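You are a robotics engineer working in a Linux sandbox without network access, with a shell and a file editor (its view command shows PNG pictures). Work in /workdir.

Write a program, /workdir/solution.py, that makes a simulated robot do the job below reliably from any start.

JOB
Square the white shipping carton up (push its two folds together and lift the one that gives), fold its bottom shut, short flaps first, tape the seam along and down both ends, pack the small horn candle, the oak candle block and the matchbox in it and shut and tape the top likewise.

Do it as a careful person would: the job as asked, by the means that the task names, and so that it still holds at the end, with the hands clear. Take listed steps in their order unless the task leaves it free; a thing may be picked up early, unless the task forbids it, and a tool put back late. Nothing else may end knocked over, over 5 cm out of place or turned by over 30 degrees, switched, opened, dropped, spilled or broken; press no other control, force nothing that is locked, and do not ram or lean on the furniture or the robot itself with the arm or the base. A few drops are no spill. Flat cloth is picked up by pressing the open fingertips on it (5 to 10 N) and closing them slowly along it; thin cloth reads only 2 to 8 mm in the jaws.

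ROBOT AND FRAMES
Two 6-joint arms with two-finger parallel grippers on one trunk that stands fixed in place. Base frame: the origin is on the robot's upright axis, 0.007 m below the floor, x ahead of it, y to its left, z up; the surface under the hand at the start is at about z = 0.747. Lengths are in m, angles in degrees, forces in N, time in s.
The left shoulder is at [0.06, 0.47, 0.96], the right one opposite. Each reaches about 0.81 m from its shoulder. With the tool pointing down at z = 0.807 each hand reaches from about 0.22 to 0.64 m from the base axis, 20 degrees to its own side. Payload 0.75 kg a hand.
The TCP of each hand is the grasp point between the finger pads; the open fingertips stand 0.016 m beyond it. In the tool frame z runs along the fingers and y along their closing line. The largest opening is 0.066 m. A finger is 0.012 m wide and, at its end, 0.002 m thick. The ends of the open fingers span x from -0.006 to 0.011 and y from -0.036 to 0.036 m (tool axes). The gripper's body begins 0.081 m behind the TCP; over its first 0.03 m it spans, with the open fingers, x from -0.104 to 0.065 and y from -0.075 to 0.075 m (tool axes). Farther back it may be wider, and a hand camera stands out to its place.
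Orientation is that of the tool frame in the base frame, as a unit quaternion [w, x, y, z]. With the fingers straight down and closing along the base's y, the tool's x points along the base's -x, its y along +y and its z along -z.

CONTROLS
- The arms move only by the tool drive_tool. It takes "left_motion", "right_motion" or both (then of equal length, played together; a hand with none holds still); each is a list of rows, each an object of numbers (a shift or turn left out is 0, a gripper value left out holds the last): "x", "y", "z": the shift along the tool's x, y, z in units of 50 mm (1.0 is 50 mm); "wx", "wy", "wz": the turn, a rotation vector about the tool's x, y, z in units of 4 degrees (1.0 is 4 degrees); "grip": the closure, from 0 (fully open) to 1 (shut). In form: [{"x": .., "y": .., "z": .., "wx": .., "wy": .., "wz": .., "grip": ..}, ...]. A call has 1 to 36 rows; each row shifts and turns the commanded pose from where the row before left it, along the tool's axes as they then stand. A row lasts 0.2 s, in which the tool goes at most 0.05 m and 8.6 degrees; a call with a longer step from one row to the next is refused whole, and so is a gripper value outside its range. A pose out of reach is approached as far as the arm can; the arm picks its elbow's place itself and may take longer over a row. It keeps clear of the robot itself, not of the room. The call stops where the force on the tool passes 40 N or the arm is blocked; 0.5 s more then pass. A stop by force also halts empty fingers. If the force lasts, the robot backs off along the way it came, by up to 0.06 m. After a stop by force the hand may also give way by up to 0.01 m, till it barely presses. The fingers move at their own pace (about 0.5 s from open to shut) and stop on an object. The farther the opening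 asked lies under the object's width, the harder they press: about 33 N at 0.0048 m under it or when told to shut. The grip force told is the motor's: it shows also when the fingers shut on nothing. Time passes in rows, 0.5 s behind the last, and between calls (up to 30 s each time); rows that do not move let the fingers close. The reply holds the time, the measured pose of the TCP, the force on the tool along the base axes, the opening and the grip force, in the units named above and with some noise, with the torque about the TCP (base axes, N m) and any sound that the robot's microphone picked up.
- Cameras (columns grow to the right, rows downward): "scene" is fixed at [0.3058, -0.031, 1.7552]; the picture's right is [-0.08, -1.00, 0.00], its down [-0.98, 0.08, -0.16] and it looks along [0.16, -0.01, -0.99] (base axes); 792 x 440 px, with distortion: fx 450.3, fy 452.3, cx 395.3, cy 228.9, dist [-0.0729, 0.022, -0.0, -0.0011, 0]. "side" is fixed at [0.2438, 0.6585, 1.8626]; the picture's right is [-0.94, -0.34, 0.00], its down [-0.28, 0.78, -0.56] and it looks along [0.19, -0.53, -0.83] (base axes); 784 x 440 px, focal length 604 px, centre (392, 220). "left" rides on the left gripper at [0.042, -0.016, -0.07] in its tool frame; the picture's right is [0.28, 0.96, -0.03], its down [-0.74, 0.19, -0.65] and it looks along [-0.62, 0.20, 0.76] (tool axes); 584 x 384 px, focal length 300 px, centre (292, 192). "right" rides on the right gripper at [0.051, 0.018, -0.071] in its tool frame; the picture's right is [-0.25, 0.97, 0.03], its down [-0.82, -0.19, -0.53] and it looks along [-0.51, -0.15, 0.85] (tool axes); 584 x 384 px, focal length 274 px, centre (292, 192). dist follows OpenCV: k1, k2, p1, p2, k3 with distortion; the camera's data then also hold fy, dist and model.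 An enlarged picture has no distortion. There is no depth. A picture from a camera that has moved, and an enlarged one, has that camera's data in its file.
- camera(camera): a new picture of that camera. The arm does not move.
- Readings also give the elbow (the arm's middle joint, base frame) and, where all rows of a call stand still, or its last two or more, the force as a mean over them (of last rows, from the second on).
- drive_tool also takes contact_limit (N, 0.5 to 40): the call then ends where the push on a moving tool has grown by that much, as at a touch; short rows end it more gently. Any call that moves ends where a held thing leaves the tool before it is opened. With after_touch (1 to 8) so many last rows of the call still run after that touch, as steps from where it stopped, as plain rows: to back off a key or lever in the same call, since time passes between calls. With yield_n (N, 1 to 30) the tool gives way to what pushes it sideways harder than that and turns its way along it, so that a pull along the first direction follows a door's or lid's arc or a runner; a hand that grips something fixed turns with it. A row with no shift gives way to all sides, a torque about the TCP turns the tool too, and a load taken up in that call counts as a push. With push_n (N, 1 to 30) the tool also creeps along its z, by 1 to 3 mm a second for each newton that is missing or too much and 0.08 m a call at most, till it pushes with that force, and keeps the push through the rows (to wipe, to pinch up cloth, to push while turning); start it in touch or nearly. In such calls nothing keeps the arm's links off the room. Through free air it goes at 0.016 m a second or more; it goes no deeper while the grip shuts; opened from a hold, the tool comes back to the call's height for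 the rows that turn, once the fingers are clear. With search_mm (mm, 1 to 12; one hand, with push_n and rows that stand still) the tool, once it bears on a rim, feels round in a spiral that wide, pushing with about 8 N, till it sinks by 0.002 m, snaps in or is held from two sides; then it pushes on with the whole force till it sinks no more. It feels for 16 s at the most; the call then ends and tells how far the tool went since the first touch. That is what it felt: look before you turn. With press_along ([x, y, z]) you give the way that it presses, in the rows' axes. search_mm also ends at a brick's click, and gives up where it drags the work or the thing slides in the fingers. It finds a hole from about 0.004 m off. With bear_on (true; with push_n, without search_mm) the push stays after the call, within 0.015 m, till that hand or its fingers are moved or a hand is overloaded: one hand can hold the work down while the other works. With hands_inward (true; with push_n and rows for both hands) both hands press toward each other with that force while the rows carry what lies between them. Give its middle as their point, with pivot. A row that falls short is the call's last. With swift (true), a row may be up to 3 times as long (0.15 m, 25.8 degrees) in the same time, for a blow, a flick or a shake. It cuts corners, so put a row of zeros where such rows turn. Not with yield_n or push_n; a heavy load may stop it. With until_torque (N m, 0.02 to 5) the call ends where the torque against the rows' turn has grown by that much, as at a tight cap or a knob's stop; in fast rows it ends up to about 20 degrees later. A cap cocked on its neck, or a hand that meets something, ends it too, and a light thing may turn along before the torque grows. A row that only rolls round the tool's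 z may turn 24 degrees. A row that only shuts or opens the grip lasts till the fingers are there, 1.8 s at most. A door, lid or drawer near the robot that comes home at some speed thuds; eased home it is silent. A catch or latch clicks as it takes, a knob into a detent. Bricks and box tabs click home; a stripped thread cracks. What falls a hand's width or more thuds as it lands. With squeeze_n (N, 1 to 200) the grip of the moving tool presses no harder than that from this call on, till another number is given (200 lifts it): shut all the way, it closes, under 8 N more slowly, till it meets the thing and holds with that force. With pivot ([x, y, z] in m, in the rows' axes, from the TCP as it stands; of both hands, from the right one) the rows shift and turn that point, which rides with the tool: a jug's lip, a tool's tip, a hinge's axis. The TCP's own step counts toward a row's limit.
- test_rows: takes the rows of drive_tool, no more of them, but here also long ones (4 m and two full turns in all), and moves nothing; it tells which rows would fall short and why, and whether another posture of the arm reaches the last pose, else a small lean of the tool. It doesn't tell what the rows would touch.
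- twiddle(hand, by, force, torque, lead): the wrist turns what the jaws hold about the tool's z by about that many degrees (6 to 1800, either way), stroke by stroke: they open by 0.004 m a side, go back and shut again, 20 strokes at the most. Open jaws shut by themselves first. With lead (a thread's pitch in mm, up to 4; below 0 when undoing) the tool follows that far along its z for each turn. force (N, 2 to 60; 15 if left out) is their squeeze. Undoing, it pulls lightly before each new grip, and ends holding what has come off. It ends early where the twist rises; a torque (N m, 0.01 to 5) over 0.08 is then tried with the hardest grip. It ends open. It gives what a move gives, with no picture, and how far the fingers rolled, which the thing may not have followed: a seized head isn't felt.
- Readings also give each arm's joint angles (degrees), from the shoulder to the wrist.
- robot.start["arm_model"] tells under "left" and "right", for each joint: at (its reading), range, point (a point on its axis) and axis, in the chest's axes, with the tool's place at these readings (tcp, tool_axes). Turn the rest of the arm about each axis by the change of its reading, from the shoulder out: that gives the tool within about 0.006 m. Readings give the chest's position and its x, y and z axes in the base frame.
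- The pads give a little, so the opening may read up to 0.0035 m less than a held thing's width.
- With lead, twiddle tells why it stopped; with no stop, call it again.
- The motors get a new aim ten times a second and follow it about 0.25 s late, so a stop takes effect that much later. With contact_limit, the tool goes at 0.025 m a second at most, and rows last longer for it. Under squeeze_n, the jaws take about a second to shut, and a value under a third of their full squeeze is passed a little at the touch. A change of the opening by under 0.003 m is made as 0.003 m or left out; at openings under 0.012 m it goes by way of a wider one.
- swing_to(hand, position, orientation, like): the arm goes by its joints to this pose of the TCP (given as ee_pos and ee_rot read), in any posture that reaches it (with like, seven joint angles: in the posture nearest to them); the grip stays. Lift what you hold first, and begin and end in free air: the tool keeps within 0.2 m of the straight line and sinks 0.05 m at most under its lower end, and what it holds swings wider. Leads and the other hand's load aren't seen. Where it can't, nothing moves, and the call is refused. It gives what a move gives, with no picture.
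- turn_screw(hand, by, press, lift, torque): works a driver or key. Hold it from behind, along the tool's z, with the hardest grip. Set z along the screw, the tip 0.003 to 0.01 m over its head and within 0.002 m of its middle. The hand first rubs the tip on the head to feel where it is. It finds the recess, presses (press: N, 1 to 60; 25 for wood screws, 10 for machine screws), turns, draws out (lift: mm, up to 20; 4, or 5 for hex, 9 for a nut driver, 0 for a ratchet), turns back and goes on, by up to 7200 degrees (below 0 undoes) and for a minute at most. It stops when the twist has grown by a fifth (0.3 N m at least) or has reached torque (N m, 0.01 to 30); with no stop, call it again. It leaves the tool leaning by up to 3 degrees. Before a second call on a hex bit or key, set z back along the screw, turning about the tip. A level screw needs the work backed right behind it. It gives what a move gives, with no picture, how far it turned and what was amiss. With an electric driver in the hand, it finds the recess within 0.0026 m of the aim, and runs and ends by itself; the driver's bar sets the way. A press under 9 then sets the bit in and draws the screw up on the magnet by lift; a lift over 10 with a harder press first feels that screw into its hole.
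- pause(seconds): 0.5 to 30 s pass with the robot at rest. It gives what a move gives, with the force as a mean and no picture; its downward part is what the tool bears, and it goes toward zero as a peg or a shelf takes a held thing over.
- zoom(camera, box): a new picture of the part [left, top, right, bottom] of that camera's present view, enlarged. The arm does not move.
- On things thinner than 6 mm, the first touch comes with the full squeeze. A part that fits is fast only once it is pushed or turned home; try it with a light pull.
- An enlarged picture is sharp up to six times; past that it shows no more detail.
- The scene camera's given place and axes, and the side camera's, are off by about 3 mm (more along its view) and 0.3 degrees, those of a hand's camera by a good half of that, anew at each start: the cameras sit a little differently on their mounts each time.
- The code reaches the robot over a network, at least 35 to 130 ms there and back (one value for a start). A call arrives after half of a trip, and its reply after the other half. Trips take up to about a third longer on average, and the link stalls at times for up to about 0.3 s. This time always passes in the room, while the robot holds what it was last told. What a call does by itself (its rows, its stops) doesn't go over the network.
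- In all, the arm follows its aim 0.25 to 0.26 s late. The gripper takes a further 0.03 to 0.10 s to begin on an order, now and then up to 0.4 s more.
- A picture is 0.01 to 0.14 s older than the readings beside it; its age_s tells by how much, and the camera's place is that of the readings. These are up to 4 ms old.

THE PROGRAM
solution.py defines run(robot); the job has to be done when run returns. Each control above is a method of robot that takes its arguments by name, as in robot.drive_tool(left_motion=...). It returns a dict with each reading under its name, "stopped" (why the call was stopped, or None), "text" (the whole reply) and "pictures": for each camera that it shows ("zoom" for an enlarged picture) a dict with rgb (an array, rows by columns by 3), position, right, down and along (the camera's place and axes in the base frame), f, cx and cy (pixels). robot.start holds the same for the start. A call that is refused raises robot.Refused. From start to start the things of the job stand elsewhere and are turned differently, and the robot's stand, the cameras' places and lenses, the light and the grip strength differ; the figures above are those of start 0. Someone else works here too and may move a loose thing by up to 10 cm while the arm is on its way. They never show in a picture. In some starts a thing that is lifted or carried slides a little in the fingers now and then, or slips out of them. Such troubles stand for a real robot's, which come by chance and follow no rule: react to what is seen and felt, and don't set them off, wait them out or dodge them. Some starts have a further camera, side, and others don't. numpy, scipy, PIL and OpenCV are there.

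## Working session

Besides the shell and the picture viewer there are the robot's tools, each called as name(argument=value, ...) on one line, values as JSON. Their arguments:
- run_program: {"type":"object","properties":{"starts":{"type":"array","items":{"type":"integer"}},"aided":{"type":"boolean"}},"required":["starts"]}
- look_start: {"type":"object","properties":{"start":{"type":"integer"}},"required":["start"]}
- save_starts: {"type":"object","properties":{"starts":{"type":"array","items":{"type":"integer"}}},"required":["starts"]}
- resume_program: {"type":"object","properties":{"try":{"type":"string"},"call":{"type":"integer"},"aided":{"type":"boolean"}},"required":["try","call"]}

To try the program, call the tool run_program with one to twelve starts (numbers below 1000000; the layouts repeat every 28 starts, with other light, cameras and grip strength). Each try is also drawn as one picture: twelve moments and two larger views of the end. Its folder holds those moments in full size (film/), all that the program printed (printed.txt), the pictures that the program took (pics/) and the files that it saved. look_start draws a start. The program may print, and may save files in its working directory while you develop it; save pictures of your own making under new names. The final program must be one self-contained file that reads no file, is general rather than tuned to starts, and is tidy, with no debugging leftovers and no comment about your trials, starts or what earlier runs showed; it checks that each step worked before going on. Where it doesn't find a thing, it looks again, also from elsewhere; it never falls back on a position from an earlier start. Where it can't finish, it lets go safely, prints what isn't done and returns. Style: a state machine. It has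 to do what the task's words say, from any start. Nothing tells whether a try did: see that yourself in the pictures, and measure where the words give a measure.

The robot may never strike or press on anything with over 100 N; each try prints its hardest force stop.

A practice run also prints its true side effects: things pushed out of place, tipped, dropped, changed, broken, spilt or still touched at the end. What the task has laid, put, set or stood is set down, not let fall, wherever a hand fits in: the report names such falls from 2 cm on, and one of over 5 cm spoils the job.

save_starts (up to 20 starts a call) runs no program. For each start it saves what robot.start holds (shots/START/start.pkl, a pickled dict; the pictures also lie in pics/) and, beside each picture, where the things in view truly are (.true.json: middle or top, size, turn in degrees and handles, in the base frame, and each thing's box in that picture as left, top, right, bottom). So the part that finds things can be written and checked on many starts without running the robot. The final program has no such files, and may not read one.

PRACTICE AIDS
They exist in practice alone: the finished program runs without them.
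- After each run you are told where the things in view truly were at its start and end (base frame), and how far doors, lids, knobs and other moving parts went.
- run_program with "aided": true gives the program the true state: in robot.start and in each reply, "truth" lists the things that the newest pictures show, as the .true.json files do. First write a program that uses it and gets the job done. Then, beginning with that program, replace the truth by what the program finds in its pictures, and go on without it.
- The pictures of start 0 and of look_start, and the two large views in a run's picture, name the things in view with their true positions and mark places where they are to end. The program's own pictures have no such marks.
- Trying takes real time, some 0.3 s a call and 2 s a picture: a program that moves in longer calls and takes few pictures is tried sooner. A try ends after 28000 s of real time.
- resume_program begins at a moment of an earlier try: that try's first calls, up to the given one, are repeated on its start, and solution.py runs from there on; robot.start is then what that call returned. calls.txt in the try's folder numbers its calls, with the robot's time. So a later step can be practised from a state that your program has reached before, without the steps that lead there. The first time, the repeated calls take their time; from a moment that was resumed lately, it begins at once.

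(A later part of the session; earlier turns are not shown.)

```bash
cd /workdir && cat src/00_head.py src/25_things.py
```

```text
"""Sets a shipping carton up, tapes its bottom, packs it and tapes its top.

The state machine is the class Job, which run() steps through:

    take_stock -> clear -> align -> open_up -> stand_up -> square
    -> fold_short -> fold_long -> tape -> turn_over -> flare -> pack
    -> fold_short -> fold_long -> tape -> tidy -> finish

After each step the carton is looked at, and what is seen decides the next state. A step that
fails leads to `recover`, and one that fails too often to `give_up`.
"""
import itertools
from collections import Counter, namedtuple
from contextlib import suppress
from functools import cached_property, lru_cache, partial

import cv2
import numpy as np
from scipy.interpolate import CubicSpline
from scipy.spatial.distance import cdist
from scipy.spatial.transform import Rotation

X, Y, Z = np.eye(3)
ZERO = np.zeros(3)


class Trouble(Exception):
    """A step did not work."""


# ---------------------------------------------------------------- geometry

def vec(*values):
    return np.array(values, float)


def norm(v):
    return float(np.sqrt(np.dot(v, v)))


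def unit(v):
    return v / norm(v)


def cos(degrees):
    return np.cos(np.radians(degrees))


def sin(degrees):
    return np.sin(np.radians(degrees))


def cross(a, b):
    return vec(a[1] * b[2] - a[2] * b[1], a[2] * b[0] - a[0] * b[2], a[0] * b[1] - a[1] * b[0])


def heading(degrees):
    return vec(cos(degrees), sin(degrees), 0)


def bearing(v):
    return float(np.degrees(np.arctan2(v[1], v[0])))


def wrap(degrees, period=360):
    return (degrees + period / 2) % period - period / 2


def exp_rot(v):
    return cv2.Rodrigues(np.asarray(v, float))[0]


def log_rot(R):
    return Rotation.from_matrix(R).as_rotvec()


def turn(axis, degrees):
    return exp_rot(unit(axis) * np.radians(degrees))


def angle_between(R1, R2):
    return float(np.degrees(np.arccos(np.clip((np.sum(R1 * R2) - 1) / 2, -1, 1))))


def frame(z, x=None, y=None):
    """Axes with the given z, and x or y as near as can be to the given one."""
    z = unit(z)
    x = unit(cross(y, z)) if x is None else unit(x - z * (x @ z))
    return np.column_stack([x, cross(z, x), z])


def leaning(toward, lean):
    """Axes of a hand that points down and `lean` degrees toward that side, its bulky back up."""
    return frame(toward * sin(lean) - Z * cos(lean), y=cross(Z, toward))


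def level(v):
    return v * (X + Y)


Box = namedtuple('Box', 'centre R half')


def box_distance(points, boxes):
    """How far each point lies outside the nearest box."""
    centres, axes, halves = (np.array(part) for part in zip(*boxes))
    local = np.einsum('pbi,bij->pbj', points[:, None] - centres, axes)
    beyond = np.abs(local) - halves
    return (np.linalg.norm(np.maximum(beyond, 0), axis=2) + np.minimum(beyond.max(axis=2), 0)).min(axis=1)


def shadowed(points, rays, boxes):
    """Whether the ray from each point meets a box."""
    centres, axes, halves = (np.array(part) for part in zip(*boxes))
    local = np.einsum('pbi,bij->pbj', points[:, None] - centres, axes)
    way = np.einsum('pi,bij->pbj', rays, axes) + 1e-12
    enter, leave = -local / way - halves / np.abs(way), -local / way + halves / np.abs(way)
    return np.any(np.maximum(enter.max(axis=2), 0) < leave.min(axis=2), axis=1)


def ball_gap(a, b):
    return float((cdist(a[:, :3], b[:, :3]) - a[:, 3:] - b[:, 3]).min())


def box_gap(balls, boxes):
    return float((box_distance(balls[:, :3], boxes) - balls[:, 3]).min()) if boxes else 1.0


# ---------------------------------------------------------------- the loose things

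PLAIN, DARK, RED, PALE, BROWN = ZERO, vec(-1, 0.3, 0), vec(0, 1, -0.2), vec(0.7, -0.7, 0), vec(-0.5, 1, -0.4)


def ring(centre, radius, count):
    """Strokes anticlockwise round a level circle."""
    angles = np.linspace(0, 360, 5 * count, endpoint=False).reshape(count, 5, 1)
    return centre + radius * (X * cos(angles) + Y * sin(angles))


def rectangle(half_x, half_y, height, counts):
    corners = [(half_x * x, half_y * y, height) for x, y in ((-1, -1), (1, -1), (1, 1), (-1, 1))]
    return strokes_round(corners, counts * 2)


def flanks(spine, eye, count):
    """Strokes along both sides of a round body as the eye sees it; the spine's rows are (x, y, z, radius)."""
    curve = CubicSpline(np.linspace(0, 1, len(spine)), spine)
    steps = np.linspace(0.02, 0.98, 5 * count)
    points, radii = curve(steps)[:, :3], curve(steps)[:, 3:]
    side = np.cross(curve(steps, 1)[:, :3], eye - points)
    side *= radii / np.linalg.norm(side, axis=1)[:, None]
    return np.vstack([points + side, (points - side)[::-1]]).reshape(-1, 5, 3)


class Thing:
    """A loose thing. Its measures are in mm, from the spot on the table under its grasp."""

    name = ''
    symmetry = 360          # the turn after which it looks the same
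    shell = None            # balls (x, y, z, radius) that fill it
    breadth = 0             # between the jaws
    fingertips = 0, 0       # how far ahead of its spot and how high they take it
    turns = (0,)            # the ways round in which a hand can take it
    play = (10,)            # by how many degrees the open jaws may stand askew
    shy = 0                 # by how many mm for each such degree they then stay back
    standoff = 0.09, ZERO   # how far back along the fingers, and how much higher, the hand sets out
    sure = 0.58             # the support with which it counts as seen
    size_spread = 0.06
    squeeze, weight, balance = 12, 0.5, ZERO
    look_alikes = (0, 0), (0, -7), (0, 7)   # shifts along x and turns that a fit may mistake
    heel = 0                # by how many degrees it is heeled over when it is put down, so that it comes to lie flat

    def __init__(self, centre, R, size=1.0):
        self.centre, self.R, self.size = centre, R, size

    def parts(self, eye):
        """Pairs of strokes and of how their inside differs in colour; the most telling first."""
        raise NotImplementedError

    @property
    def kind(self):
        """Its class, whatever face it lies on."""
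        return next(kind for kind in GOODS + (Gun,) if isinstance(self, kind))

    def at(self, local):
        return self.centre + local @ self.R.T * (self.size / 1000)

    @cached_property
    def ink(self):
        return np.vstack([np.tile(ink, (len(strokes), 1)) for strokes, ink in self.parts(Z * 1000)])

    @cached_property
    def balls(self):
        return np.c_[self.at(self.shell[:, :3]), self.shell[:, 3] * self.size / 1000]

    @property
    def box(self):
        centres, radii = self.shell[:, :3], self.shell[:, 3:]
        low, high = (centres - radii).min(axis=0), (centres + radii).max(axis=0)
        return Box(self.at((low + high) / 2), self.R, (high - low - 4) * self.size / 2000)

    @property
    def width(self):
        return self.breadth * self.size / 1000

    def outline(self, eye):
        return self.at(np.vstack([strokes for strokes, _ in self.parts((eye - self.centre) @ self.R * 1000)]))

    def visible(self, strokes, eye):
        return np.ones(len(strokes), bool)

    @property
    def grasp_options(self):
        """The turns, leans and rolls with which a hand can take it, the best first."""
        askews = sorted({0, *self.play, *-vec(*self.play)}, key=abs)
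        turns = [turned + half + askew for askew in askews for half in (0, 180) for turned in self.turns]
        return turns, (25, 10, 40, 54), (0, 8, -8, 14, -14)

    def grasp(self, turned, lean, roll=0):
        """The way point at which the open jaws stand round it."""
        askew = min((wrap(turned - square, 180) for square in self.turns), key=abs)
        toward, opening = heading(turned), min(OPEN, self.width + 0.026)
        ahead, height = (vec(*self.fingertips) - [self.shy * max(0, abs(askew) - 8), 0]) / 1000
        point = heading(turned - askew) * ahead + Z * (height + abs(sin(roll)) * (opening / 2 - 0.01))
        return placed(self.centre + self.R @ point, self.R @ turn(toward, roll) @ leaning(toward, lean), opening)

    def carried(self, p, R):
        """From a frame with this origin and these axes into the base frame."""
        return type(self)(p + R @ self.centre, R @ self.R, self.size)

    def gripped(self, p, R):
        return self.carried(-p @ R, R.T)

    def nudged(self, x):
        """Shifted by x[:3], turned by x[3] and grown by x[4]."""
        return type(self)(self.centre + x[:3], self.R @ turn(Z, x[3]), self.size + x[4])

    def slid(self, x):
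        """Shifted along its own axes by x[:3] and turned about them by x[3:]."""
        return type(self)(self.centre + self.R @ x[:3], self.R @ exp_rot(np.radians(x[3:])), self.size)


class Horn(Thing):
    name, breadth, fingertips, turns = 'horn candle', 35, (0, 7), (-8,)
    play = (20,)
    look_alikes = (0, 0), (0.014, 8), (-0.014, -8), (0.028, 16)
    shell = np.array([(42, -0.5, 22, 20), (20, -0.5, 20.5, 18.7), (0, 0.5, 18.5, 17.2), (-23.5, 5.5, 16.2, 14.8),
                      (-44, 16, 13.2, 12), (-59.3, 28.8, 10.2, 9.2), (-71.5, 44, 6.8, 6), (-80, 61, 3.5, 2.5)])

    def parts(self, eye):
        x, y, z, radius = self.shell[0]
        mouth = ring(ZERO, radius, 8) @ np.array([Y, Z, X]) + (x, y, z)
        return [(flanks(self.shell, eye, 9), DARK), (mouth[:4], PLAIN)]


class Block(Thing):
    name, symmetry, breadth, fingertips, turns = 'candle block', 90, 54, (10, 12), (0, 90, 180, 270)
    play = ()
    look_alikes = (0, 0), (0, 22), (0, 45), (0, -22)
    shell = np.array([(x, y, 22, 15) for x in (-14, 14) for y in (-14, 14)])

    def parts(self, eye):
        return [(ring(Z * 36, 18.3, 12), DARK), (rectangle(27, 27, 36, [4, 4]), PLAIN)]


class Matchbox(Thing):
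    name, symmetry, breadth, fingertips, turns = 'matchbox', 180, 48, (-8, 7), (0, 180)
    play, shy = (10, 23), 0.85
    look_alikes = (0, 0), (0, -7), (0, 7), (0.012, 0), (-0.012, 0)
    shell = np.array([(x, y, 11, 13) for x in (-27, -9, 9, 27) for y in (-13, 13)])

    def parts(self, eye):
        return [(rectangle(32, 19, 22, [5, 3]), PALE), (rectangle(37.5, 24, 22, [4, 3]), PLAIN)]


class FlippedHorn(Horn):
    turns, shell = (8,), Horn.shell * (1, -1, 1, 1)
    look_alikes = [(slide, -turned) for slide, turned in Horn.look_alikes]


class Tumbled(Thing):
    """A box-shaped thing that has fallen on another face, and is known by its edges alone."""

    length = height = 0

    def parts(self, eye):
        top, foot = (rectangle(self.length / 2, self.breadth / 2, z, [3, 3]) for z in (self.height, 0))
        corners = vec(self.length, self.breadth, 0) * [(x, y, 0) for x in (-0.5, 0.5) for y in (-0.5, 0.5)]
        uprights = np.linspace(corners + Z * 3, corners + Z * (self.height - 3), 5, axis=1)
        return [(top, PLAIN), (foot, PLAIN), (uprights, PLAIN)]

    def visible(self, strokes, eye):
        core = Box(self.at(Z * self.height / 2), self.R, vec(self.length, self.breadth, self.height) * self.size / 2050)
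        return ~shadowed(strokes[:, 2], eye - strokes[:, 2], [core])


class UpturnedBlock(Tumbled, Block):
    length, height = 54, 36


class EdgewiseBlock(Tumbled, Block):
    symmetry, length, breadth, height, fingertips, turns = 180, 54, 36, 54, (10, 20), (0, 180)
    play = (20,)
    shell = np.array([(x, 0, z, 20) for x in (-9, 9) for z in (18, 36)])


class UpturnedMatchbox(Tumbled, Matchbox):
    length, height = 75, 22


class EdgewiseMatchbox(Tumbled, Matchbox):
    length, breadth, height, fingertips, heel = 75, 22, 48, (-8, 24), 35
    shell = np.array([(x, 0, z, 13) for x in (-27, -9, 9, 27) for z in (11, 37)])


class Gun(Thing):
    """The tape gun lies on its side plate; x runs from its handle toward its roller."""

    name, breadth, fingertips, size_spread = 'tape gun', 24, (10, 11), 0.001
    squeeze, weight, balance = 200, 4.5, vec(62, 5, 29)
    lean = 38   # so taken, the handle's tail bears on the hand and the gun cannot droop
    standoff = 0.04, Z * 0.04   # a wall may stand behind the handle
    roll, roller = vec(77, 27, 0), vec(183.5, -34, 0)
    shell = np.array([(x, 0, 29, 16) for x in range(-97, 12, 20)]
                     + [(77 + 29 * cos(a), 27 + 29 * sin(a), 29, 27) for a in range(0, 360, 45)]
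                     + [(x, y, z, 13) for x, y in ((183, -34), (165, -45), (160, -15)) for z in (15, 43)]
                     + [(134, -13, 29, 25), (97, -28, 29, 20)])

    def parts(self, eye):
        view = unit((eye - Z * 29) * (Y + Z))
        handle = flanks([(x, 0, 29, 6 + 6 * abs(view[2]) + 11 * abs(view[1])) for x in (-106, 8)], eye, 7)
        drums = [flanks([(*centre + Z * z, radius) for z in (8, 50)], eye, 2)
                 for centre, radius in ((self.roll, 54), (self.roller, 12))]
        return [(ring(self.roll + Z * 53, 37.5, 14), RED), (handle, RED), (np.vstack(drums), PLAIN),
                (ring(self.roll + Z * 53, 54, 14), PLAIN), (ring(self.roller + Z * 53, 12, 6), DARK)]

    def visible(self, strokes, eye):
        """Seen edge-on or from the side plate, the hub and the far halves of the rims are hidden."""
        facing = np.sum(np.cross(strokes[:, -1] - strokes[:, 0], self.R[:, 2]) * (eye - strokes[:, 2]), axis=1) > 0
        facing[:14], facing[14:-20] = False, True
        return facing | (unit(eye - self.at(self.roll + Z * 53)) @ self.R[:, 2] > 0.1)


GOODS = Horn, Block, Matchbox
```

```bash
cd /workdir && cat src/50_watch.py src/55_hands.py
```

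```text
# ---------------------------------------------------------------- looking

class Watch(Body):
    """Takes pictures and keeps track of where things are."""

    def __init__(self, robot):
        super().__init__(robot)
        self.stands = {name: Stand() for name in robot.start['pictures'] if name in ('scene', 'side')}
        carriers = dict(self.stands, left=self.left, right=self.right)
        self.survey = [View(picture, carriers[name], self.arms) for name, picture in robot.start['pictures'].items()]
        self.mounts = {view.carrier: view.mount for view in self.survey}
        self.ground, self.sighting = None, []
        self.things, self.lost = {}, {}   # by their kinds: where things lie, and where they left a hand
        self.strays = set()               # the kinds of those that lie where they fell

    def hand_views(self, *arms):
        self.wait(0.5)
        return [View(self.take(self.robot.camera(camera=arm.name))['pictures'][arm.name], arm, self.arms)
                for arm in arms]

    def room_views(self, target=None, radius=0.2):
        """Pictures from the fixed cameras, enlarged round the target if there is one."""
        views = []
        for name, stand in self.stands.items():
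            if target is None:
                views.append(View(self.take(self.robot.camera(camera=name))['pictures'][name], stand, self.arms))
                continue
            whole = next(view for view in self.survey if view.carrier is stand)
            size = vec(*whole.rgb.shape[1::-1])
            half = size * min(0.5, radius * whole.focal[1] / norm(target - whole.place()) / size[1])
            middle = whole.project(target)
            if np.all(np.abs(middle - size / 2) < size / 2):
                middle = np.clip(middle, half, size - half)
                box = np.r_[middle - half, middle + half].astype(int).tolist()
                reply = self.take(self.robot.zoom(camera=name, box=box))
                views.append(View(reply['pictures']['zoom'], stand, self.arms))
        return views

    def viewpoints(self, arm, target, distance, lean, spare=0.0):
        """The free postures from which the arm's camera sees the target past its fingers, the best first."""
        position, axes = self.mounts[arm]
        gaze = unit(axes[:, 2] - 0.22 * axes[:, 1])
        options = itertools.product((0, 0.08, 0.16, 0.24), (0, -17, 17, 32), range(-165, 180, 15))
        for farther, steeper, aside in sorted(options, key=lambda o: o[0] / 0.08 + abs(o[1]) / 25 + abs(o[2]) / 150):
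            R = leaning(heading(bearing(target - arm.shoulder) + aside), lean + steeper)
            easy, path = arm.plan([Way(target - R @ (position + gaze * (distance + farther)), R)])
            if easy > 0 and path[0][4] > 0 and self.slack(arm, path[0]).min() > spare:
                yield path[0]

    def tour(self, arm, target, count, distance=0.28):
        """So many pictures of the target, from poses as different as they can be."""
        postures = np.array(list(itertools.islice(self.viewpoints(arm, target, distance, 0, 0.025), count ** 2 * 2)))
        if not len(postures):
            return []
        weights = vec(2, 2, 2, 1.5, 1.5, 0.7)
        chosen = [int(np.argmin(np.linalg.norm(postures - np.median(postures, axis=0), axis=1)))]
        while len(chosen) < min(count, len(postures)):
            chosen.append(int(cdist(postures * weights, postures[chosen] * weights).min(axis=1).argmax()))
        views = []
        while chosen:
            nearest = min(chosen, key=lambda i: np.abs(postures[i] - arm.q).max())
            chosen.remove(nearest)
            self.travel(arm, postures[nearest], OPEN)
            views += self.hand_views(arm)
        return views

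    def look_at(self, target, distance, lean):
        """Pictures of the target from the fixed cameras and from each free hand."""
        arms = []
        for arm in sorted(self.arms, key=lambda arm: norm(arm.way.p - target)):
            posture = None if arm.busy else next(self.viewpoints(arm, target, distance, lean), None)
            if posture is not None:
                self.travel(arm, posture, OPEN)
                arms.append(arm)
        return self.hand_views(*arms) + self.room_views(target)

    def look_round(self):
        """Finds the flat carton, and by it the table's height and the errors of arms and cameras."""
        middle = find_flat(self.survey, self.table)[0].centre
        self.survey += self.tour(self.left, vec(0.48, 0.6, self.table), 2, 0.36)
        self.survey += self.tour(self.right, middle, 6)
        self.survey += self.tour(self.right, middle - Y * 0.28, 2, 0.33)
        self.survey += self.room_views()
        self.survey += self.tour(self.left, middle + Y * 0.3 + X * 0.03, 3)
        self.survey += self.tour(self.left, middle + Y * 0.08, 5)
        flats = find_flat(self.survey, self.table)
        found = calibrate(self.survey, max(flats, key=lambda flat: calibrate(self.survey, flat).support))
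        if found.support < 0.4:
            raise Trouble('the flat carton is not to be seen')
        self.carton, self.table = found.shape, found.shape.centre[2] - FLAT_HEIGHT
        self.ground = Ground(self.survey, self.table, self.carton)
        for arm in self.arms:
            arm.way = Way(*arm.true_pose(arm.q))

    def clutter(self, but=None):
        """Balls that fill the shirts and the loose things, but for one thing and the cloth that it has fallen on."""
        heaps = self.ground.heaps
        if but in self.strays:
            heaps = heaps[np.linalg.norm(heaps[:, :2] - self.things[but].centre[:2], axis=1) > 0.075]
        return np.vstack([vec(9, 9, 9, 0), heaps] + [self.things[kind].balls for kind in set(self.things) - {but}])

    def past_carton(self, views):
        """The views, told that the carton hides what lies behind it."""
        for view in views:
            view.screens = self.carton.boxes
        return views

    def look_closer(self, target, count):
        return self.past_carton(self.tour(self.left if target[1] > 0 else self.right, target, count, 0.25))

    def seek(self, views, kind, region):
        """Searches a region of the plan, beside the carton and the other things."""
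        points = PLAN[region] + Z * (self.table + 0.006)
        free = region.copy()
        free[region] = ((box_distance(points, self.carton.boxes) > 0.006)
                        & (cdist(points[:, :2], self.clutter(kind)[:, :2]).min(axis=1) > 0.03))
        return search(views, kind, self.table, free)

    def find(self, kind):
        """Finds a thing anywhere on the table, from more and more sides."""
        views, region = list(self.survey), self.ground.room > (-0.04 if kind is Gun else 0.005)
        for count in (2, 3, 0):
            found = self.seek(views, kind, region)
            if found.support > kind.sure * (1 if count else 0.75):
                self.things[kind] = found.shape
                return
            views += self.look_closer(found.shape.centre, count)
        raise Trouble('the %s is not to be seen' % kind.name)

    def find_again(self, kind, near):
        """Finds a thing that has been moved or has fallen, in whatever pose, from more and more sides."""
        views, region = self.past_carton(self.look_at(near, 0.3, 0)), np.linalg.norm(PLAN - level(near), axis=2) < 0.2
        for count in (2, 3) if kind in self.strays else (0, 2, 3):
            views += self.look_closer(near, count)
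            found = self.seek(views, kind, region)
            if count:
                fallen = search_fallen(views, self.things[kind], self.table, region)
                found = fallen if fallen.support > found.support + 0.08 else found
            if found.support > kind.sure * (0.75 if count == 3 else 1):
                self.things[kind] = found.shape
                return
            if count and found.support > 0.4:
                near = found.shape.centre
        raise Trouble('the %s is not to be seen' % kind.name)

    def see_thing(self, kind, arm):
        """Tells from close by whether a thing still lies about where it was."""
        thing = self.things[kind]
        views = self.hand_views(arm) + self.past_carton(self.room_views(thing.box.centre, 0.16))
        found = best_fit(fit_thing(views, thing.nudged([*thing.R @ step, 0, 0]), 0.004)
                         for step in (ZERO, X * 0.012, -X * 0.012, Y * 0.008, -Y * 0.008))
        seen = found.support > 0.5 and found.count >= 8
        if seen:
            self.things[kind] = found.shape
        return seen

    def see_gun(self, arm):
        """Finds how the gun sits in the jaws."""
        gun = arm.grip.carried(*arm.pose())
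        views = self.look_at(gun.at(Gun.roller * 0.7), 0.25, 50)
        sigma = [0.004, 0.001, 0.004, 1, 4, 0.7]
        found = best_fit(fit(views, lambda x: gun.slid(x + (ahead, 0, 0, 0, droop, 0)), sigma, 0.006)
                         for ahead, droop in ((0, 1), (0, 7), (0.009, 1), (-0.009, 1)))
        if found.support > 0.38:
            arm.grip = found.shape.gripped(*arm.pose())

    def see_carton(self, *guesses):
        """Looks at the carton, if need be again from farther off, and takes the guess that turns out right."""
        guesses = [guess.resting(self.table) for guess in guesses or [self.carton]]
        self.carton = guesses[0]
        for distance, lean, enough in ((0.36, 15, 0.45), (0.45, 0, 0.33)):
            self.sighting = self.look_at(self.carton.centre + Z * 0.015, distance, lean)
            found = self.recognise(self.sighting, guesses)
            if found.support > 0.33:
                self.carton = found.shape
            if found.support > enough:
                return
        raise Trouble('the carton is not to be seen')

    def see_tape(self, depth):
        """Tells whether tape runs along the seam of the carton, just seen shut, and so far down both its ends."""
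        u, lid = self.carton.lengthwise(X), self.carton.lid
        views = list(self.sighting)
        for arm, end in ((self.right, u), (self.left, -u)):
            wall = self.carton.facing(end, SHORT)
            tab = level(wall.hinge + wall.out * BOARD / 2) + Z * (lid[2] - (depth + 0.011) / 2)
            line = tab, -Z * (depth - 0.011) / 2, cross(Z, wall.out)

            def faces_tab(q):
                p, R = arm.true_pose(q)
                return unit(p + R @ self.mounts[arm][0] - tab) @ wall.out > 0.42

            for q in itertools.islice(filter(faces_tab, self.viewpoints(arm, tab, 0.22, 0)), 0, 9, 3):
                if tape_votes(views, *line).all():
                    break
                self.travel(arm, q, OPEN)
                views += self.hand_views(arm)
            votes = tape_votes(views, *line)
            if votes.min() < 0 or np.mean(votes > 0) < 0.6:
                return False
        return tape_votes(views, lid, u * 0.099, cross(Z, u)).min() >= 0

    def recognise(self, views, guesses):
        """The fit of one of these guesses, or else of the carton in another place, shape or attitude."""
        first, found = guesses[0], []
        elsewhere = (itertools.islice(carton_places(views, shape.resting(self.table), self.table), 5)
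                     for shape in guesses + first.tumbled())
        around = (first.moved(turn(Z, turned), first.centre, heading(toward) * 0.045 * ring)
                  for ring in (1, 2) for toward in range(0, 360, 60 // ring) for turned in (0, 28, -28))
        for shapes in itertools.chain([guesses], elsewhere, [around]):
            best = best_carton(views, shapes)
            found.append(refold(views, upend(views, best, self.table)) if best.support > 0.25 else best)
            if found[-1].support > (0.47 if shapes is guesses else 0.55):
                break
        return best_fit(found)

    def glance(self, *arms):
        """Makes sure from where the hands are that the carton still stands where it was."""
        views = self.hand_views(*arms) + self.room_views(self.carton.centre)
        found = fit_carton(views, self.carton, 0.008, 0.3)
        if found.support > 0.35 and np.abs(found.shape.corners() - self.carton.corners()).max() < 0.007:
            self.carton = fit_carton(views + self.sighting, found.shape, 0.002, 0.3).shape
        else:
            self.see_carton()


# ---------------------------------------------------------------- handling

PAD = vec(0.004, 0, 0)             # where the fingers pinch a flap
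HEEL = vec(0.011, 0, 0.016)        # the corner of a leaning fingertip that touches down
TOE = vec(-0.003, 0, 0.016)        # and the one that leads
DRAGGING_OPTIONS = [(30, 20, 38, 45), (0, 20, -20, 40)]   # the hand's lean, and its turn from the line to its shoulder


class Hands(Watch):
    """Chooses among ways of doing a thing, and takes and puts down loose things."""

    def __init__(self, robot):
        super().__init__(robot)
        self.option, self.failures = None, Counter()   # the options in use, and how often each has failed
        self.homes = {}                                # by their kinds: where things are put back

    def merit(self, runs, but=None):
        """How many degrees of the joints, or millimetres of room, runs of way points have to spare."""
        plans = {arm: arm.plan(run) for arm, run in runs.items()}
        worst = min(easy for easy, _ in plans.values())
        if worst < -20:
            return worst
        balls = [[arm.balls(q, way.opening) for q, way in zip(plans[arm][1], run)] for arm, run in runs.items()]
        gaps = [ball_gap(a, b) - 0.005 for a, b in zip(*balls)] if len(balls) == 2 else []
        swept = np.vstack([b[7:] for path in balls for b in path])
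        ideal = [arm.ideal_hand(q) for arm in runs for q in plans[arm][1]]
        gaps += [box_gap(np.vstack([swept] + ideal), [PLATFORM]) - 0.003, ball_gap(swept, self.clutter(but))]
        if but:
            gaps.append(box_gap(swept, self.carton.boxes))
        return min(worst, 1000 * min(gaps))

    def headroom(self, way):
        """How far a hand at this way point stays from what lies on the table."""
        balls = hand_balls(way.opening)
        return ball_gap(np.c_[way.p + balls[:, :3] @ way.R.T, balls[:, 3]], self.clutter())

    def choose(self, build, options, but=None):
        """The merit of the first options with which build() gives easy runs, or else of the best, and the options."""
        tried = []
        for option in itertools.product(*options):
            tried.append((min(self.merit(build(*option), but), 5) - 4 * self.failures[option], option))
            if tried[-1][0] > 4:
                break
        return max(tried, key=lambda t: t[0])

    def easiest(self, build, *options):
        return build(*self.choose(build, options)[1])

    def approach(self, build, *options, kind=None):
        """Brings the hands to where the runs of build() begin and looks again from there; gives the runs."""
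        for patience in (2, 1, 0, 0):
            merit, option = self.choose(build, options, kind)
            if merit < (-8 if kind in GOODS else -25):
                raise Trouble('the work is out of reach')
            self.option, runs = option, build(*option)
            self.reach(runs)

            def in_place(index):
                if not kind:
                    self.glance(*runs)
                elif not self.see_thing(kind, *runs) and patience:
                    self.find_again(kind, self.things[kind].centre)
                return self.arrived(build(*option), index)

            if in_place(0):
                if not kind:
                    return build(*option)
                self.hover(build(*option))
                if in_place(1):
                    return {arm: run[1:2] + run[1:] for arm, run in build(*option).items()}
        raise Trouble('the work does not stay in its place')

    def arrived(self, runs, index):
        return all(norm(run[index].p - arm.way.p) < 0.02 and angle_between(run[index].R, arm.way.R) < 12
                   for arm, run in runs.items())

    def hover(self, runs):
        """Goes exactly to the second way points of the runs."""
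        self.move(part(runs, 0, 2))
        self.settle(*runs)

    def descend(self, runs, speed=0.06):
        self.hover(runs)
        self.move(part(runs, 2), speed)

    def feel(self, runs):
        """Presses on as the first way points say; gives the runs, shifted to where the hands met the surface."""
        self.move(part(runs, 0, 1), 0.03)
        felt = {}
        for arm, run in runs.items():
            p, R, _, force, at, _ = run[0]
            off = unit(force) * np.clip(unit(force) @ (arm.point(at) - p - R @ at), -0.015, 0.015)
            felt[arm] = [way._replace(p=way.p + off) for way in run]
        return felt

    def grasp_run(self, arm, thing, turned, lean, roll=0):
        """However the hand is rolled, its fingertips come down without straying to either side."""
        way, back = thing.grasp(turned, lean, roll), -thing.grasp(turned, lean).R[:, 2]
        distance, higher = thing.standoff
        return {arm: [backed(way, 0, step) for step in (back * distance + higher, back * 0.04, ZERO, Z * 0.085)]}

    def takers(self, thing):
        """The arms that can take a thing as it lies."""
        return (arm for arm in self.arms
                if self.choose(partial(self.grasp_run, arm, thing), thing.grasp_options, thing.kind)[0] > 0)

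    def pick(self, arm, kind, *options):
        runs = self.approach(lambda *option: self.grasp_run(arm, self.things[kind], *option), *options, kind=kind)
        self.descend(part(runs, 0, 3))
        self.jaws(0, arm, squeeze_n=kind.squeeze)
        thing = self.things[kind]
        moved = norm(self.homes.setdefault(kind, thing).box.centre - thing.box.centre) > 0.03
        if kind in GOODS or moved and kind not in self.strays:
            self.homes[kind] = thing
        askew = wrap(bearing(arm.way.R[:, 1] @ thing.R) - thing.turns[0], 90)
        arm.grip, arm.busy = thing.nudged(vec(0, 0, 0, askew, 0)).gripped(*arm.way[:2]), True
        self.check_grip(arm)
        self.move({arm: arm.shifted(Z * 0.085)}, 0.06)
        self.check_grip(arm)

    def holds(self, arm):
        return arm.grip is not None and abs(arm.width - arm.grip.width) < 0.011

    def check_grip(self, arm):
        if not self.holds(arm):
            raise Trouble('the %s is not in the jaws' % arm.grip.name)

    def release(self, arm):
        arm.grip, arm.busy = None, False
        self.jaws(min(OPEN, arm.width + 0.016), arm, squeeze_n=200)

    def laying_run(self, arm, thing):
        way = placed(thing.centre, thing.R @ arm.grip.R.T, at=arm.grip.centre)
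        return {arm: [backed(way, 0, Z * 0.085), way]}

    def put(self, arm, thing):
        """Lays what the arm holds down in the pose of `thing`."""
        runs = self.laying_run(arm, thing)
        self.reach(runs)
        self.check_grip(arm)
        self.move(runs, 0.06)
        self.things[thing.kind] = thing
        self.strays.discard(thing.kind)
        self.release(arm)
        self.move({arm: [backed(arm.way, 0.03), backed(arm.way, 0.03, Z * 0.06)]})

    def put_back(self, arm):
        home = self.homes[arm.grip.kind]
        poses = [home.nudged(vec(0, 0, 0, turned, 0)) for turned in (0, 5, -5, 10, -10)]
        self.put(arm, *self.choose(lambda pose: self.laying_run(arm, pose), [poses], home.kind)[1])

    def dragging_run(self, arm, track, turned, opening, lean, aside):
        """The fingertips press on a thing and slide it over the table, along a track of points."""
        toward = bearing(track[0] - arm.shoulder) + aside * arm.sign
        slid = [placed(point, leaning(heading(toward + by), lean), opening, -Z * 6, HEEL)
                for point, by in zip(track, np.linspace(0, turned, len(track)))]
        return {arm: [backed(slid[0], 0, Z * 0.085), backed(slid[0], 0, Z * 0.025), *slid,
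                      backed(slid[-1], 0), backed(slid[-1], 0, Z * 0.085)]}

    def drag(self, build, *options, kind=None):
        runs = self.approach(build, *options, kind=kind)
        self.move(part(runs, 0, 2), 0.06)
        self.move(self.feel(part(runs, 2)), 0.035)

    def withdraw(self, arm):
        """Takes a hand a little way off the work, along its fingers if it can."""
        def run(back, up, lean):
            way = backed(arm.way, back, Z * up)
            return {arm: [swung(way, way.p, cross(way.p - arm.shoulder, Z), lean)]}

        if self.slack(arm, arm.q).min() < -0.005:
            backs, ups = ([0], [0.05]) if arm.grip else ([0.045, 0.02, 0], [0.025, 0.05])
            self.move(self.easiest(run, backs, ups, (0, 8, 16)), 0.06)

    def let_go(self):
        """Sets down what the hands hold and takes them off the work."""
        for arm in self.arms:
            self.anchor(arm)
        pinching = [arm for arm in self.arms if arm.grip is None and arm.squeeze > 8 and 0.001 < arm.width < 0.007]
        if pinching:
            with suppress(Trouble):
                self.move({arm: arm.shifted(-Z * 0.09) for arm in pinching}, 0.025, contact_limit=7)
        for arm in sorted(self.arms, key=self.holds, reverse=True):
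            if not self.holds(arm):
                if arm.grip:
                    self.lost[arm.grip.kind] = level(arm.point()) + Z * self.table
                with suppress(Trouble):
                    self.release(arm)
            with suppress(Trouble):
                self.withdraw(arm)
        for arm in self.arms:
            if self.holds(arm):
                self.put_back(arm)
```

```bash
cd /workdir && sed -n 1,330p src/60_job.py
```

```text
# ---------------------------------------------------------------- the job

# Where the carton is worked on (x, y and yaws, the best first): with its ends, or its sides, toward the hands.
UPRIGHT = [(x, y, yaw) for yaw in (-85, -70, -55) for y in (-0.085, -0.1) for x in (0.375, 0.39, 0.405)]
CROSSWISE = [(x, y, -90) for y in (-0.045, -0.03, -0.06) for x in (0.385, 0.37, 0.4, 0.415)]
LENGTHWISE = [(x, y, -25) for y in (-0.04, -0.06) for x in (0.42, 0.44)]
ASLANT = [(x, y, -40) for x in (0.405, 0.415, 0.425) for y in (-0.085, -0.07, -0.1)]
ASIDE = [(x, -0.145, -38) for x in (0.405, 0.42)]
AJAR = 53   # folded long flaps spring back to this angle
OPENING_OPTIONS = [(0, -0.015, 0.015)]   # how far from the middle of the folds
STANDING_OPTIONS = [(25, 30, 35, 40), (0, 12, -12, -24)]   # how steeply and how far askew the hand comes
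# Where each thing goes in the carton (to the right, away from the robot), and how the hand rolls to get there.
# If the horn lies on its other side, all is mirrored.
BERTHS = {Horn: (-0.008, -0.04, -20), Block: (-0.015, 0.036, 20), Matchbox: (0.06, 0.038, 20)}
PACKING_LEANS = 25, 33, 20   # the hand's leans with which they can be put there, the best first
# How often a state may be entered at one stage of the job.
ATTEMPTS = {'clear': 14, 'align': 8, 'open_up': 8, 'flare': 7, 'pack': 7, 'tape': 6, 'recover': 9}
USUAL_ATTEMPTS = 4


class Job(Hands):
    """The states. Each does one step, looks whether it worked, and gives the next state."""

    def __init__(self, robot):
        super().__init__(robot)
        self.packed, self.taped, self.cleared = [], [], False
        self.attempts = Counter()

    def attempt(self, state):
        """Under this name the attempts at a state are counted."""
        return state.__name__, len(self.taped), len(self.packed)

    def tries(self, state):
        return self.attempts[self.attempt(state)]

    def judge(self):
        """The state that the carton, as it was last seen, calls for."""
        carton = self.carton
        if len(self.things) + len(self.packed) <= len(GOODS):
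            return self.take_stock
        if not self.cleared:
            return self.clear
        if abs(carton.R[2, 2]) < 0.9:
            return self.align if carton.corner < 15 or self.standing_merit(carton) < -3 else self.stand_up
        if carton.upper in self.taped:
            return self.turn_over if carton.upper == BOTTOM else self.tidy
        if not self.taped and abs(carton.corner - 90) > 6:
            return self.square
        if self.taped and len(self.packed) < len(GOODS):
            return self.flare
        if self.upper_folds(LONG).min() > 40:
            return self.tape
        return self.fold_long if self.upper_folds(SHORT).min() > 80 else self.fold_short

    def recover(self):
        """After a mishap, frees the hands and looks how things stand."""
        self.failures[self.option] += 1
        self.option = None
        self.let_go()
        if self.ground:
            self.review()
        self.strays.update(self.lost)
        for kind in list(self.lost):
            self.find_again(kind, self.lost[kind])
            del self.lost[kind]
        return self.judge()

    def review(self):
        """Looks at the carton; if it was being taped, also whether it stays shut and the tape is whole."""
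        if not self.carton.shut or self.carton.upper in self.taped:
            return self.see_carton()
        self.see_carton(self.carton, self.carton.folded(LONG, AJAR))
        if self.carton.shut and self.see_tape(0.051 if self.tries(self.tape) < 3 else 0.035):
            self.taped.append(self.carton.upper)

    # -- making room

    def take_stock(self):
        """Looks round for the carton, the tape gun and the goods."""
        for arm in self.arms:
            self.anchor(arm)
        self.look_round()
        for kind in (Gun,) + GOODS[::-1]:
            self.find(kind)
        self.ground.add(self.things.values())
        return self.clear

    def handiness(self, thing, leans=PACKING_LEANS[:1]):
        """The merit with which the left hand can take a thing squarely, so as to pack it."""
        merit = self.choose(partial(self.grasp_run, self.left, thing), (thing.turns, leans), thing.kind)[0]
        return merit - thing.heel

    def clear(self):
        """Moves the goods that lie in the way, or awkwardly, to a plain place in front of the left arm."""
        for kind in sorted(GOODS, key=lambda kind: kind not in self.strays):
            thing = self.things[kind]
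            if (self.handiness(thing) < 2 or (thing.balls[:, 1] - thing.balls[:, 3]).min() < 0.16
                    or box_gap(thing.balls, self.carton.boxes) < 0.07):
                self.park(kind)
                return self.clear
        self.cleared = True
        return self.align

    def park(self, kind):
        """One move toward that: the left hand takes it there, the right hands it over, or it is drawn nearer."""
        thing = self.things[kind]
        touching = [other for other in self.things.values()
                    if other.kind not in (kind, Gun) and ball_gap(other.balls, thing.balls) < 0.025]
        for taken in [thing] + touching:
            for arm in self.takers(taken):
                return self.carry_aside(arm, taken.kind)
        for other in GOODS[:GOODS.index(kind)]:
            if other in self.things and norm(self.things[other].centre - thing.centre) < 0.2:
                return self.park(other)

        def build(arm, *stance):
            centre, _, half = self.things[kind].box
            track = centre + Z * half[2] + np.linspace(ZERO, step, 3)
            return self.dragging_run(arm, track, turned, thing.width - 0.012, *stance)

        for turned, length, toward in itertools.product((0, 30, -30), (0.07, 0.1, 0.13), range(75, 300, 15)):
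            step = heading(toward) * length
            poses = [thing.nudged(vec(*step, turned, 0) * t) for t in (0.3, 0.7, 1)]
            swept = np.vstack([pose.balls for pose in poses])
            if (min(ball_gap(swept, self.clutter(kind)), box_gap(swept, self.carton.boxes)) > 0
                    and self.choose(build, [self.arms] + DRAGGING_OPTIONS, kind)[0] > -3
                    and all(any(self.takers(pose)) for pose in poses[1:])):
                self.drag(build, self.arms, *DRAGGING_OPTIONS, kind=kind)
                return self.find_again(kind, poses[2].centre)
        raise Trouble('the %s is out of reach' % kind.name)

    def carry_aside(self, arm, kind):
        self.pick(arm, kind, *self.things[kind].grasp_options)
        self.put(arm, self.parking_place(arm, kind))
        if self.things[kind].heel:
            self.find_again(kind, self.things[kind].centre)

    def parking_place(self, arm, kind):
        if arm is self.left:
            region = self.ground.plain & (PLAN[..., 0] > 0.4) & (PLAN[..., 1] > 0.25)
            best, leans = vec(0.47, 0.55, 0), [25]
        else:
            region = self.ground.room > 0.05
            best, leans = vec(0.42, 0, 0), [25, 40]
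        spots = PLAN[::7, ::7][region[::7, ::7]]
        apart = cdist(spots, level(self.clutter(kind)[:, :3])).min(axis=1)
        spots = spots[np.argsort(np.linalg.norm(spots - best, axis=1) - 10 * np.minimum(apart, 0.11))]
        yaws = 0, 25, -25, 50, -50, 180, 155, 205, 90, 65, 115, 270, 245, 295
        for spot, yaw in itertools.product(spots[:150], yaws):
            thing = type(arm.grip)(spot + Z * (self.table + 0.002), turn(Z, yaw), arm.grip.size)
            for heel in {thing.heel, -thing.heel}:
                laid = thing.slid(vec(0, 0, sin(thing.heel) * thing.width / 2, heel, 0, 0))
                if self.merit(self.laying_run(arm, laid), kind) > 3 and self.handiness(thing, leans) > 4 - thing.heel:
                    return laid
        raise Trouble('there is no free place for the %s' % kind.name)

    def align(self):
        """Slides the flat carton to where both hands can open it and stand it up."""
        def handy(flat):
            opening = self.choose(partial(self.opening_runs, flat), OPENING_OPTIONS)[0]
            return opening > 1 and self.standing_merit(flat.opened(22).resting(self.table)) > 1

        def cost(flat):
            return (np.hypot(norm(level(flat.centre - vec(0.47, -0.12, 0))), 0.003 * wrap(bearing(flat.R[:, 0]) + 90))
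                    + 4 * max(0, 0.06 - box_gap(self.clutter(), flat.boxes)))

        flats = sorted((Carton.lying(vec(x, y, self.table + FLAT_HEIGHT), yaw, FLAT_CORNER) for x in (0.445, 0.465)
                        for y in np.arange(-0.18, 0, 0.015) for yaw in (-100, -90, -80)), key=cost)
        goal = next(filter(handy, flats), flats[0])
        there = np.abs(level(goal.corners() - self.carton.corners())[:2]).max() < 0.012
        if handy(self.carton) or there and self.tries(self.align) > 1:
            return self.open_up if self.carton.corner < 15 else self.stand_up

        def build(share, across, *stance):
            u, fold = unit(level(self.carton.R[:, 0])), level(self.carton.corners()[0])
            middle = fold + u * (LENGTH + WIDTH) / 2 + Z * (self.table + 0.01)
            turned, step = wrap(bearing(goal.R[:, 0]) - bearing(u)), level(goal.centre - middle)

            def track(offset):
                return [middle + step * t + turn(Z, turned * t) @ offset for t in np.linspace(0, share, 5)]

            corner = min((u * 0.15 * i + cross(Z, u) * across * k for i in (1, -1) for k in (1, -1)),
                         key=lambda offset: norm(track(offset)[2] - self.left.shoulder))
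            return {arm: self.dragging_run(arm, track(-corner * arm.sign), 0, 0.016, *stance)[arm] for arm in self.arms}

        self.drag(build, (1, 0.6, 0.3), (0.03, 0.1), *DRAGGING_OPTIONS)
        self.see_carton(goal, self.carton)
        return self.judge()

    def spot(self, carton, places):
        """The carton at the first of these places where it has room."""
        def room(there):
            feet = np.array([flap.hinge + flap.crease * k for flap in map(there.flap, LONG) for k in (-0.03, 0.03)])
            return min(0.015, self.ground.margin(feet).min(), box_gap(self.clutter(), there.boxes) - 0.01)

        return max((carton.stood(*place) for place in places), key=room)

    # -- squaring up

    def opening_runs(self, flat, aside):
        """The left hand stops the lower fold, the right pushes the other against it and lifts it."""
        u = unit(level(flat.R[:, 0]))
        stop = level(flat.corners()[0]) + Z * self.table + cross(Z, u) * aside
        lean = (24, 27, 31, 35)[self.tries(self.open_up) % 4]
        sole = norm(HEEL - TOE)
        hinge = stop + u * LENGTH + Z * sole * sin(10)

        def left(out=0.0, up=0.0, push=0, down=0):
            toe = stop - u * out + Z * (up + sole * sin(lean))
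            return placed(toe, leaning(u, lean), 0.05, u * push - Z * down, TOE)

        def right(angle, out=0.0, up=0.0, push=0, down=0):
            fold = hinge + u * (WIDTH * cos(angle) + 0.0015) + Z * max(0, WIDTH * sin(angle) - 0.005)
            R = leaning(-u, np.clip(angle + 1, 10, 25))
            return placed(fold + u * out + Z * up, R, 0.05, -u * push - Z * down, TOE)

        start = flat.corner
        pairs = [(left(0.012, 0.08), right(0, 0.012, 0.08)), (left(0.01, 0.012), right(0, 0.01, 0.012)),
                 (left(0.01, down=7), right(0, 0.01, down=7))]
        for angle, push in ((0, 0), (0, 6), (3.5, 12), (5, 16), (6.5, 17), (9.5, 16), (14, 13), (20, 11),
                            (35, 9), (50, 5), (70, 3), (55, 0), (40, 0), (28, 0), (18, 0)):
            push = min(push, 100 / max(start, 1))
            pairs.append((left(push=push, down=4), right(max(angle, start), push=push)))
        pairs += [(left(0.012), right(18, 0.012)), (left(0.012, 0.09), right(18, 0.012, 0.08))]
        return dict(zip(self.arms, map(list, zip(*pairs))))

    def open_up(self):
        """Pushes the folds together, lifts the one that gives and holds it up, so that the carton stays ajar."""
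        entry = self.approach(lambda *option: self.opening_runs(self.carton, *option), *OPENING_OPTIONS)
        self.hover(entry)
        runs = self.feel(part(entry, 2))
        self.move(part(runs, 0, 3), 0.015)
        self.move(part(runs, 3, 8), 0.006)
        self.move(part(runs, 8, 10), 0.03)
        if norm(self.left.point(TOE) - self.right.point(TOE)) < LENGTH + WIDTH - 0.004:
            self.move(part(runs, 10, 12), 0.06)
            self.wait(20)
            self.move(part(runs, 12), 0.06)
        else:
            self.move({arm: [way._replace(force=ZERO) for way in run[8::-1]] + entry[arm][1::-1]
                       for arm, run in runs.items()}, 0.05)
        self.see_carton(self.carton.opened(26), self.carton.opened(14), self.carton)
        return self.judge()

    def standing_merit(self, carton):
        return self.choose(partial(self.standing_run, carton), STANDING_OPTIONS)[0]

    def standing_run(self, carton, slope, skew):
        """The right hand takes the upper long bottom flap between its jaws, tips the carton up and lets it hang."""
        away = -unit(level(carton.R[:, 2]))
        u = cross(away, Z)
        far_edge = level(carton.centre + away * (HALF_WALL + FLAP)) + Z * self.table

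        def hold(pose, bend, steep, opening):
            flap = pose.flap(2, BOTTOM)
            R = frame(-flap.along(-steep), x=pose.R[:, 0]) @ turn(Y, -skew)
            over_middle = flap.crease * ((pose.centre - flap.hinge) @ flap.crease)
            return placed(flap.point(0.04, -bend) + over_middle, R, opening, at=PAD)

        bend = -carton.flap(2, BOTTOM).angle
        gap = slope - bend
        run = [hold(carton.moved(turn(u, -gap * t), far_edge), bend + gap * t, slope - gap * t,
                    min(OPEN, 0.016 + 0.075 * abs(sin(gap * (1 - 2 * t))))) for t in np.linspace(0, 0.5, 4)]
        ahead = backed(run[0], 0, -away * 0.05)
        goal = self.standing_place(carton)
        lifted, over = backed(run[-1], 0, Z * 0.06 + away * 0.02), hold(goal, 0, 0, 0)
        return {self.right: [backed(ahead, 0, Z * 0.05), ahead] + run
                + [backed(blend(lifted, over, t), 0, Z * min(0.035, t / 10)) for t in np.linspace(0, 1, 6)]
                + [backed(hold(goal, 10, 10, 0), 0, -Y * 0.04)]}

    def standing_place(self, carton):
        return self.spot(Carton(ZERO, frame(Z, x=-Y), carton.corner, carton.folds).resting(self.table), UPRIGHT)

    def stand_up(self):
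        """Lifts the carton by a flap, looks how it hangs and sets it down plumb, bottom up."""
        arm = self.right
        runs = self.approach(lambda *option: self.standing_run(self.carton, *option), *STANDING_OPTIONS)
        self.descend(part(runs, 0, 6), 0.05)
        self.pinch(arm)
        self.move(part(runs, 6, -1), 0.08)
        self.carton = hanging = self.standing_place(self.carton).moved(np.eye(3), ZERO, Z * 0.035)
        arm.busy, flap = True, hanging.flap(2)
        guesses = [hanging.moved(turn(flap.crease, bend), flap.hinge).folded([2], -bend).opened(hanging.corner + wider)
                   for bend in (3, 13) for wider in (-4, 8)]
        views = self.look_at(hanging.centre, 0.36, 30)
        seen = best_fit(fit_carton(views, guess, 0.02, aloft=True) for guess in guesses).shape
        goal = self.standing_place(seen)
        Q = goal.R @ seen.R.T

        def plumb(nearer):
            down = arm.way._replace(p=goal.centre - Y * nearer + Q @ (arm.way.p - seen.centre), R=Q @ arm.way.R)
            return {arm: [backed(down, 0, Z * 0.02), down]}

        nearer, = self.choose(plumb, [np.arange(0, 0.08, 0.015)])[1]
        self.move(plumb(nearer), 0.03)
        arm.busy = False
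        self.leave(0.03, arm)
        self.see_carton(goal.moved(np.eye(3), ZERO, -Y * nearer))
        return self.judge()

    def pinch(self, *arms, slant=0.0):
        """Shuts the jaws on flaps; one that stands aslant keeps them farther open."""
        self.jaws(0, *arms, squeeze_n=200)
        if not all(0.001 < arm.width < 0.007 + slant for arm in arms):
            raise Trouble('the flap is not in the jaws')

    def square(self):
        """Each hand pinches a short flap, and both swing the walls well past square and back."""
        goal = self.spot(self.carton.opened(90), CROSSWISE)

        def build(lean):
            start = np.r_[self.carton.centre[:2], bearing(self.carton.R[:, 0]), self.carton.corner, 0, lean]
            aloft = vec(0.31, -0.09, -90, 158, 0.05, 0)
            end = np.r_[goal.centre[:2], bearing(goal.R[:, 0]), 90, 0, 0]

            def ways(pose, higher=0.0, steeper=0, opening=0.0):
                x, y, yaw, corner, up, tilt = pose
                carton = self.carton.stood(x, y, yaw).opened(corner)
                return [placed(carton.flap(2 - arm.sign).point(0.052, 0) + Z * (up + higher),
                               leaning(heading(yaw + corner), tilt + steeper), opening, at=PAD) for arm in self.arms]

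            pairs = [ways(start, 0.07, 12, 0.028), ways(start, 0.046, 8, 0.028), ways(start, 0, 0, 0.028)]
            pairs += [ways(start + (aloft - start) * t, 0.05 * t * (1 - t)) for t in np.linspace(0, 1, 7)]
            pairs += [ways(aloft + (end - aloft) * t, 0.02 * t) for t in (0.33, 0.67, 1)] + [ways(end)]
            return dict(zip(self.arms, map(list, zip(*pairs))))

        runs = self.approach(build, (0, 4, 8, 12))
        self.descend(part(runs, 0, 3))
```

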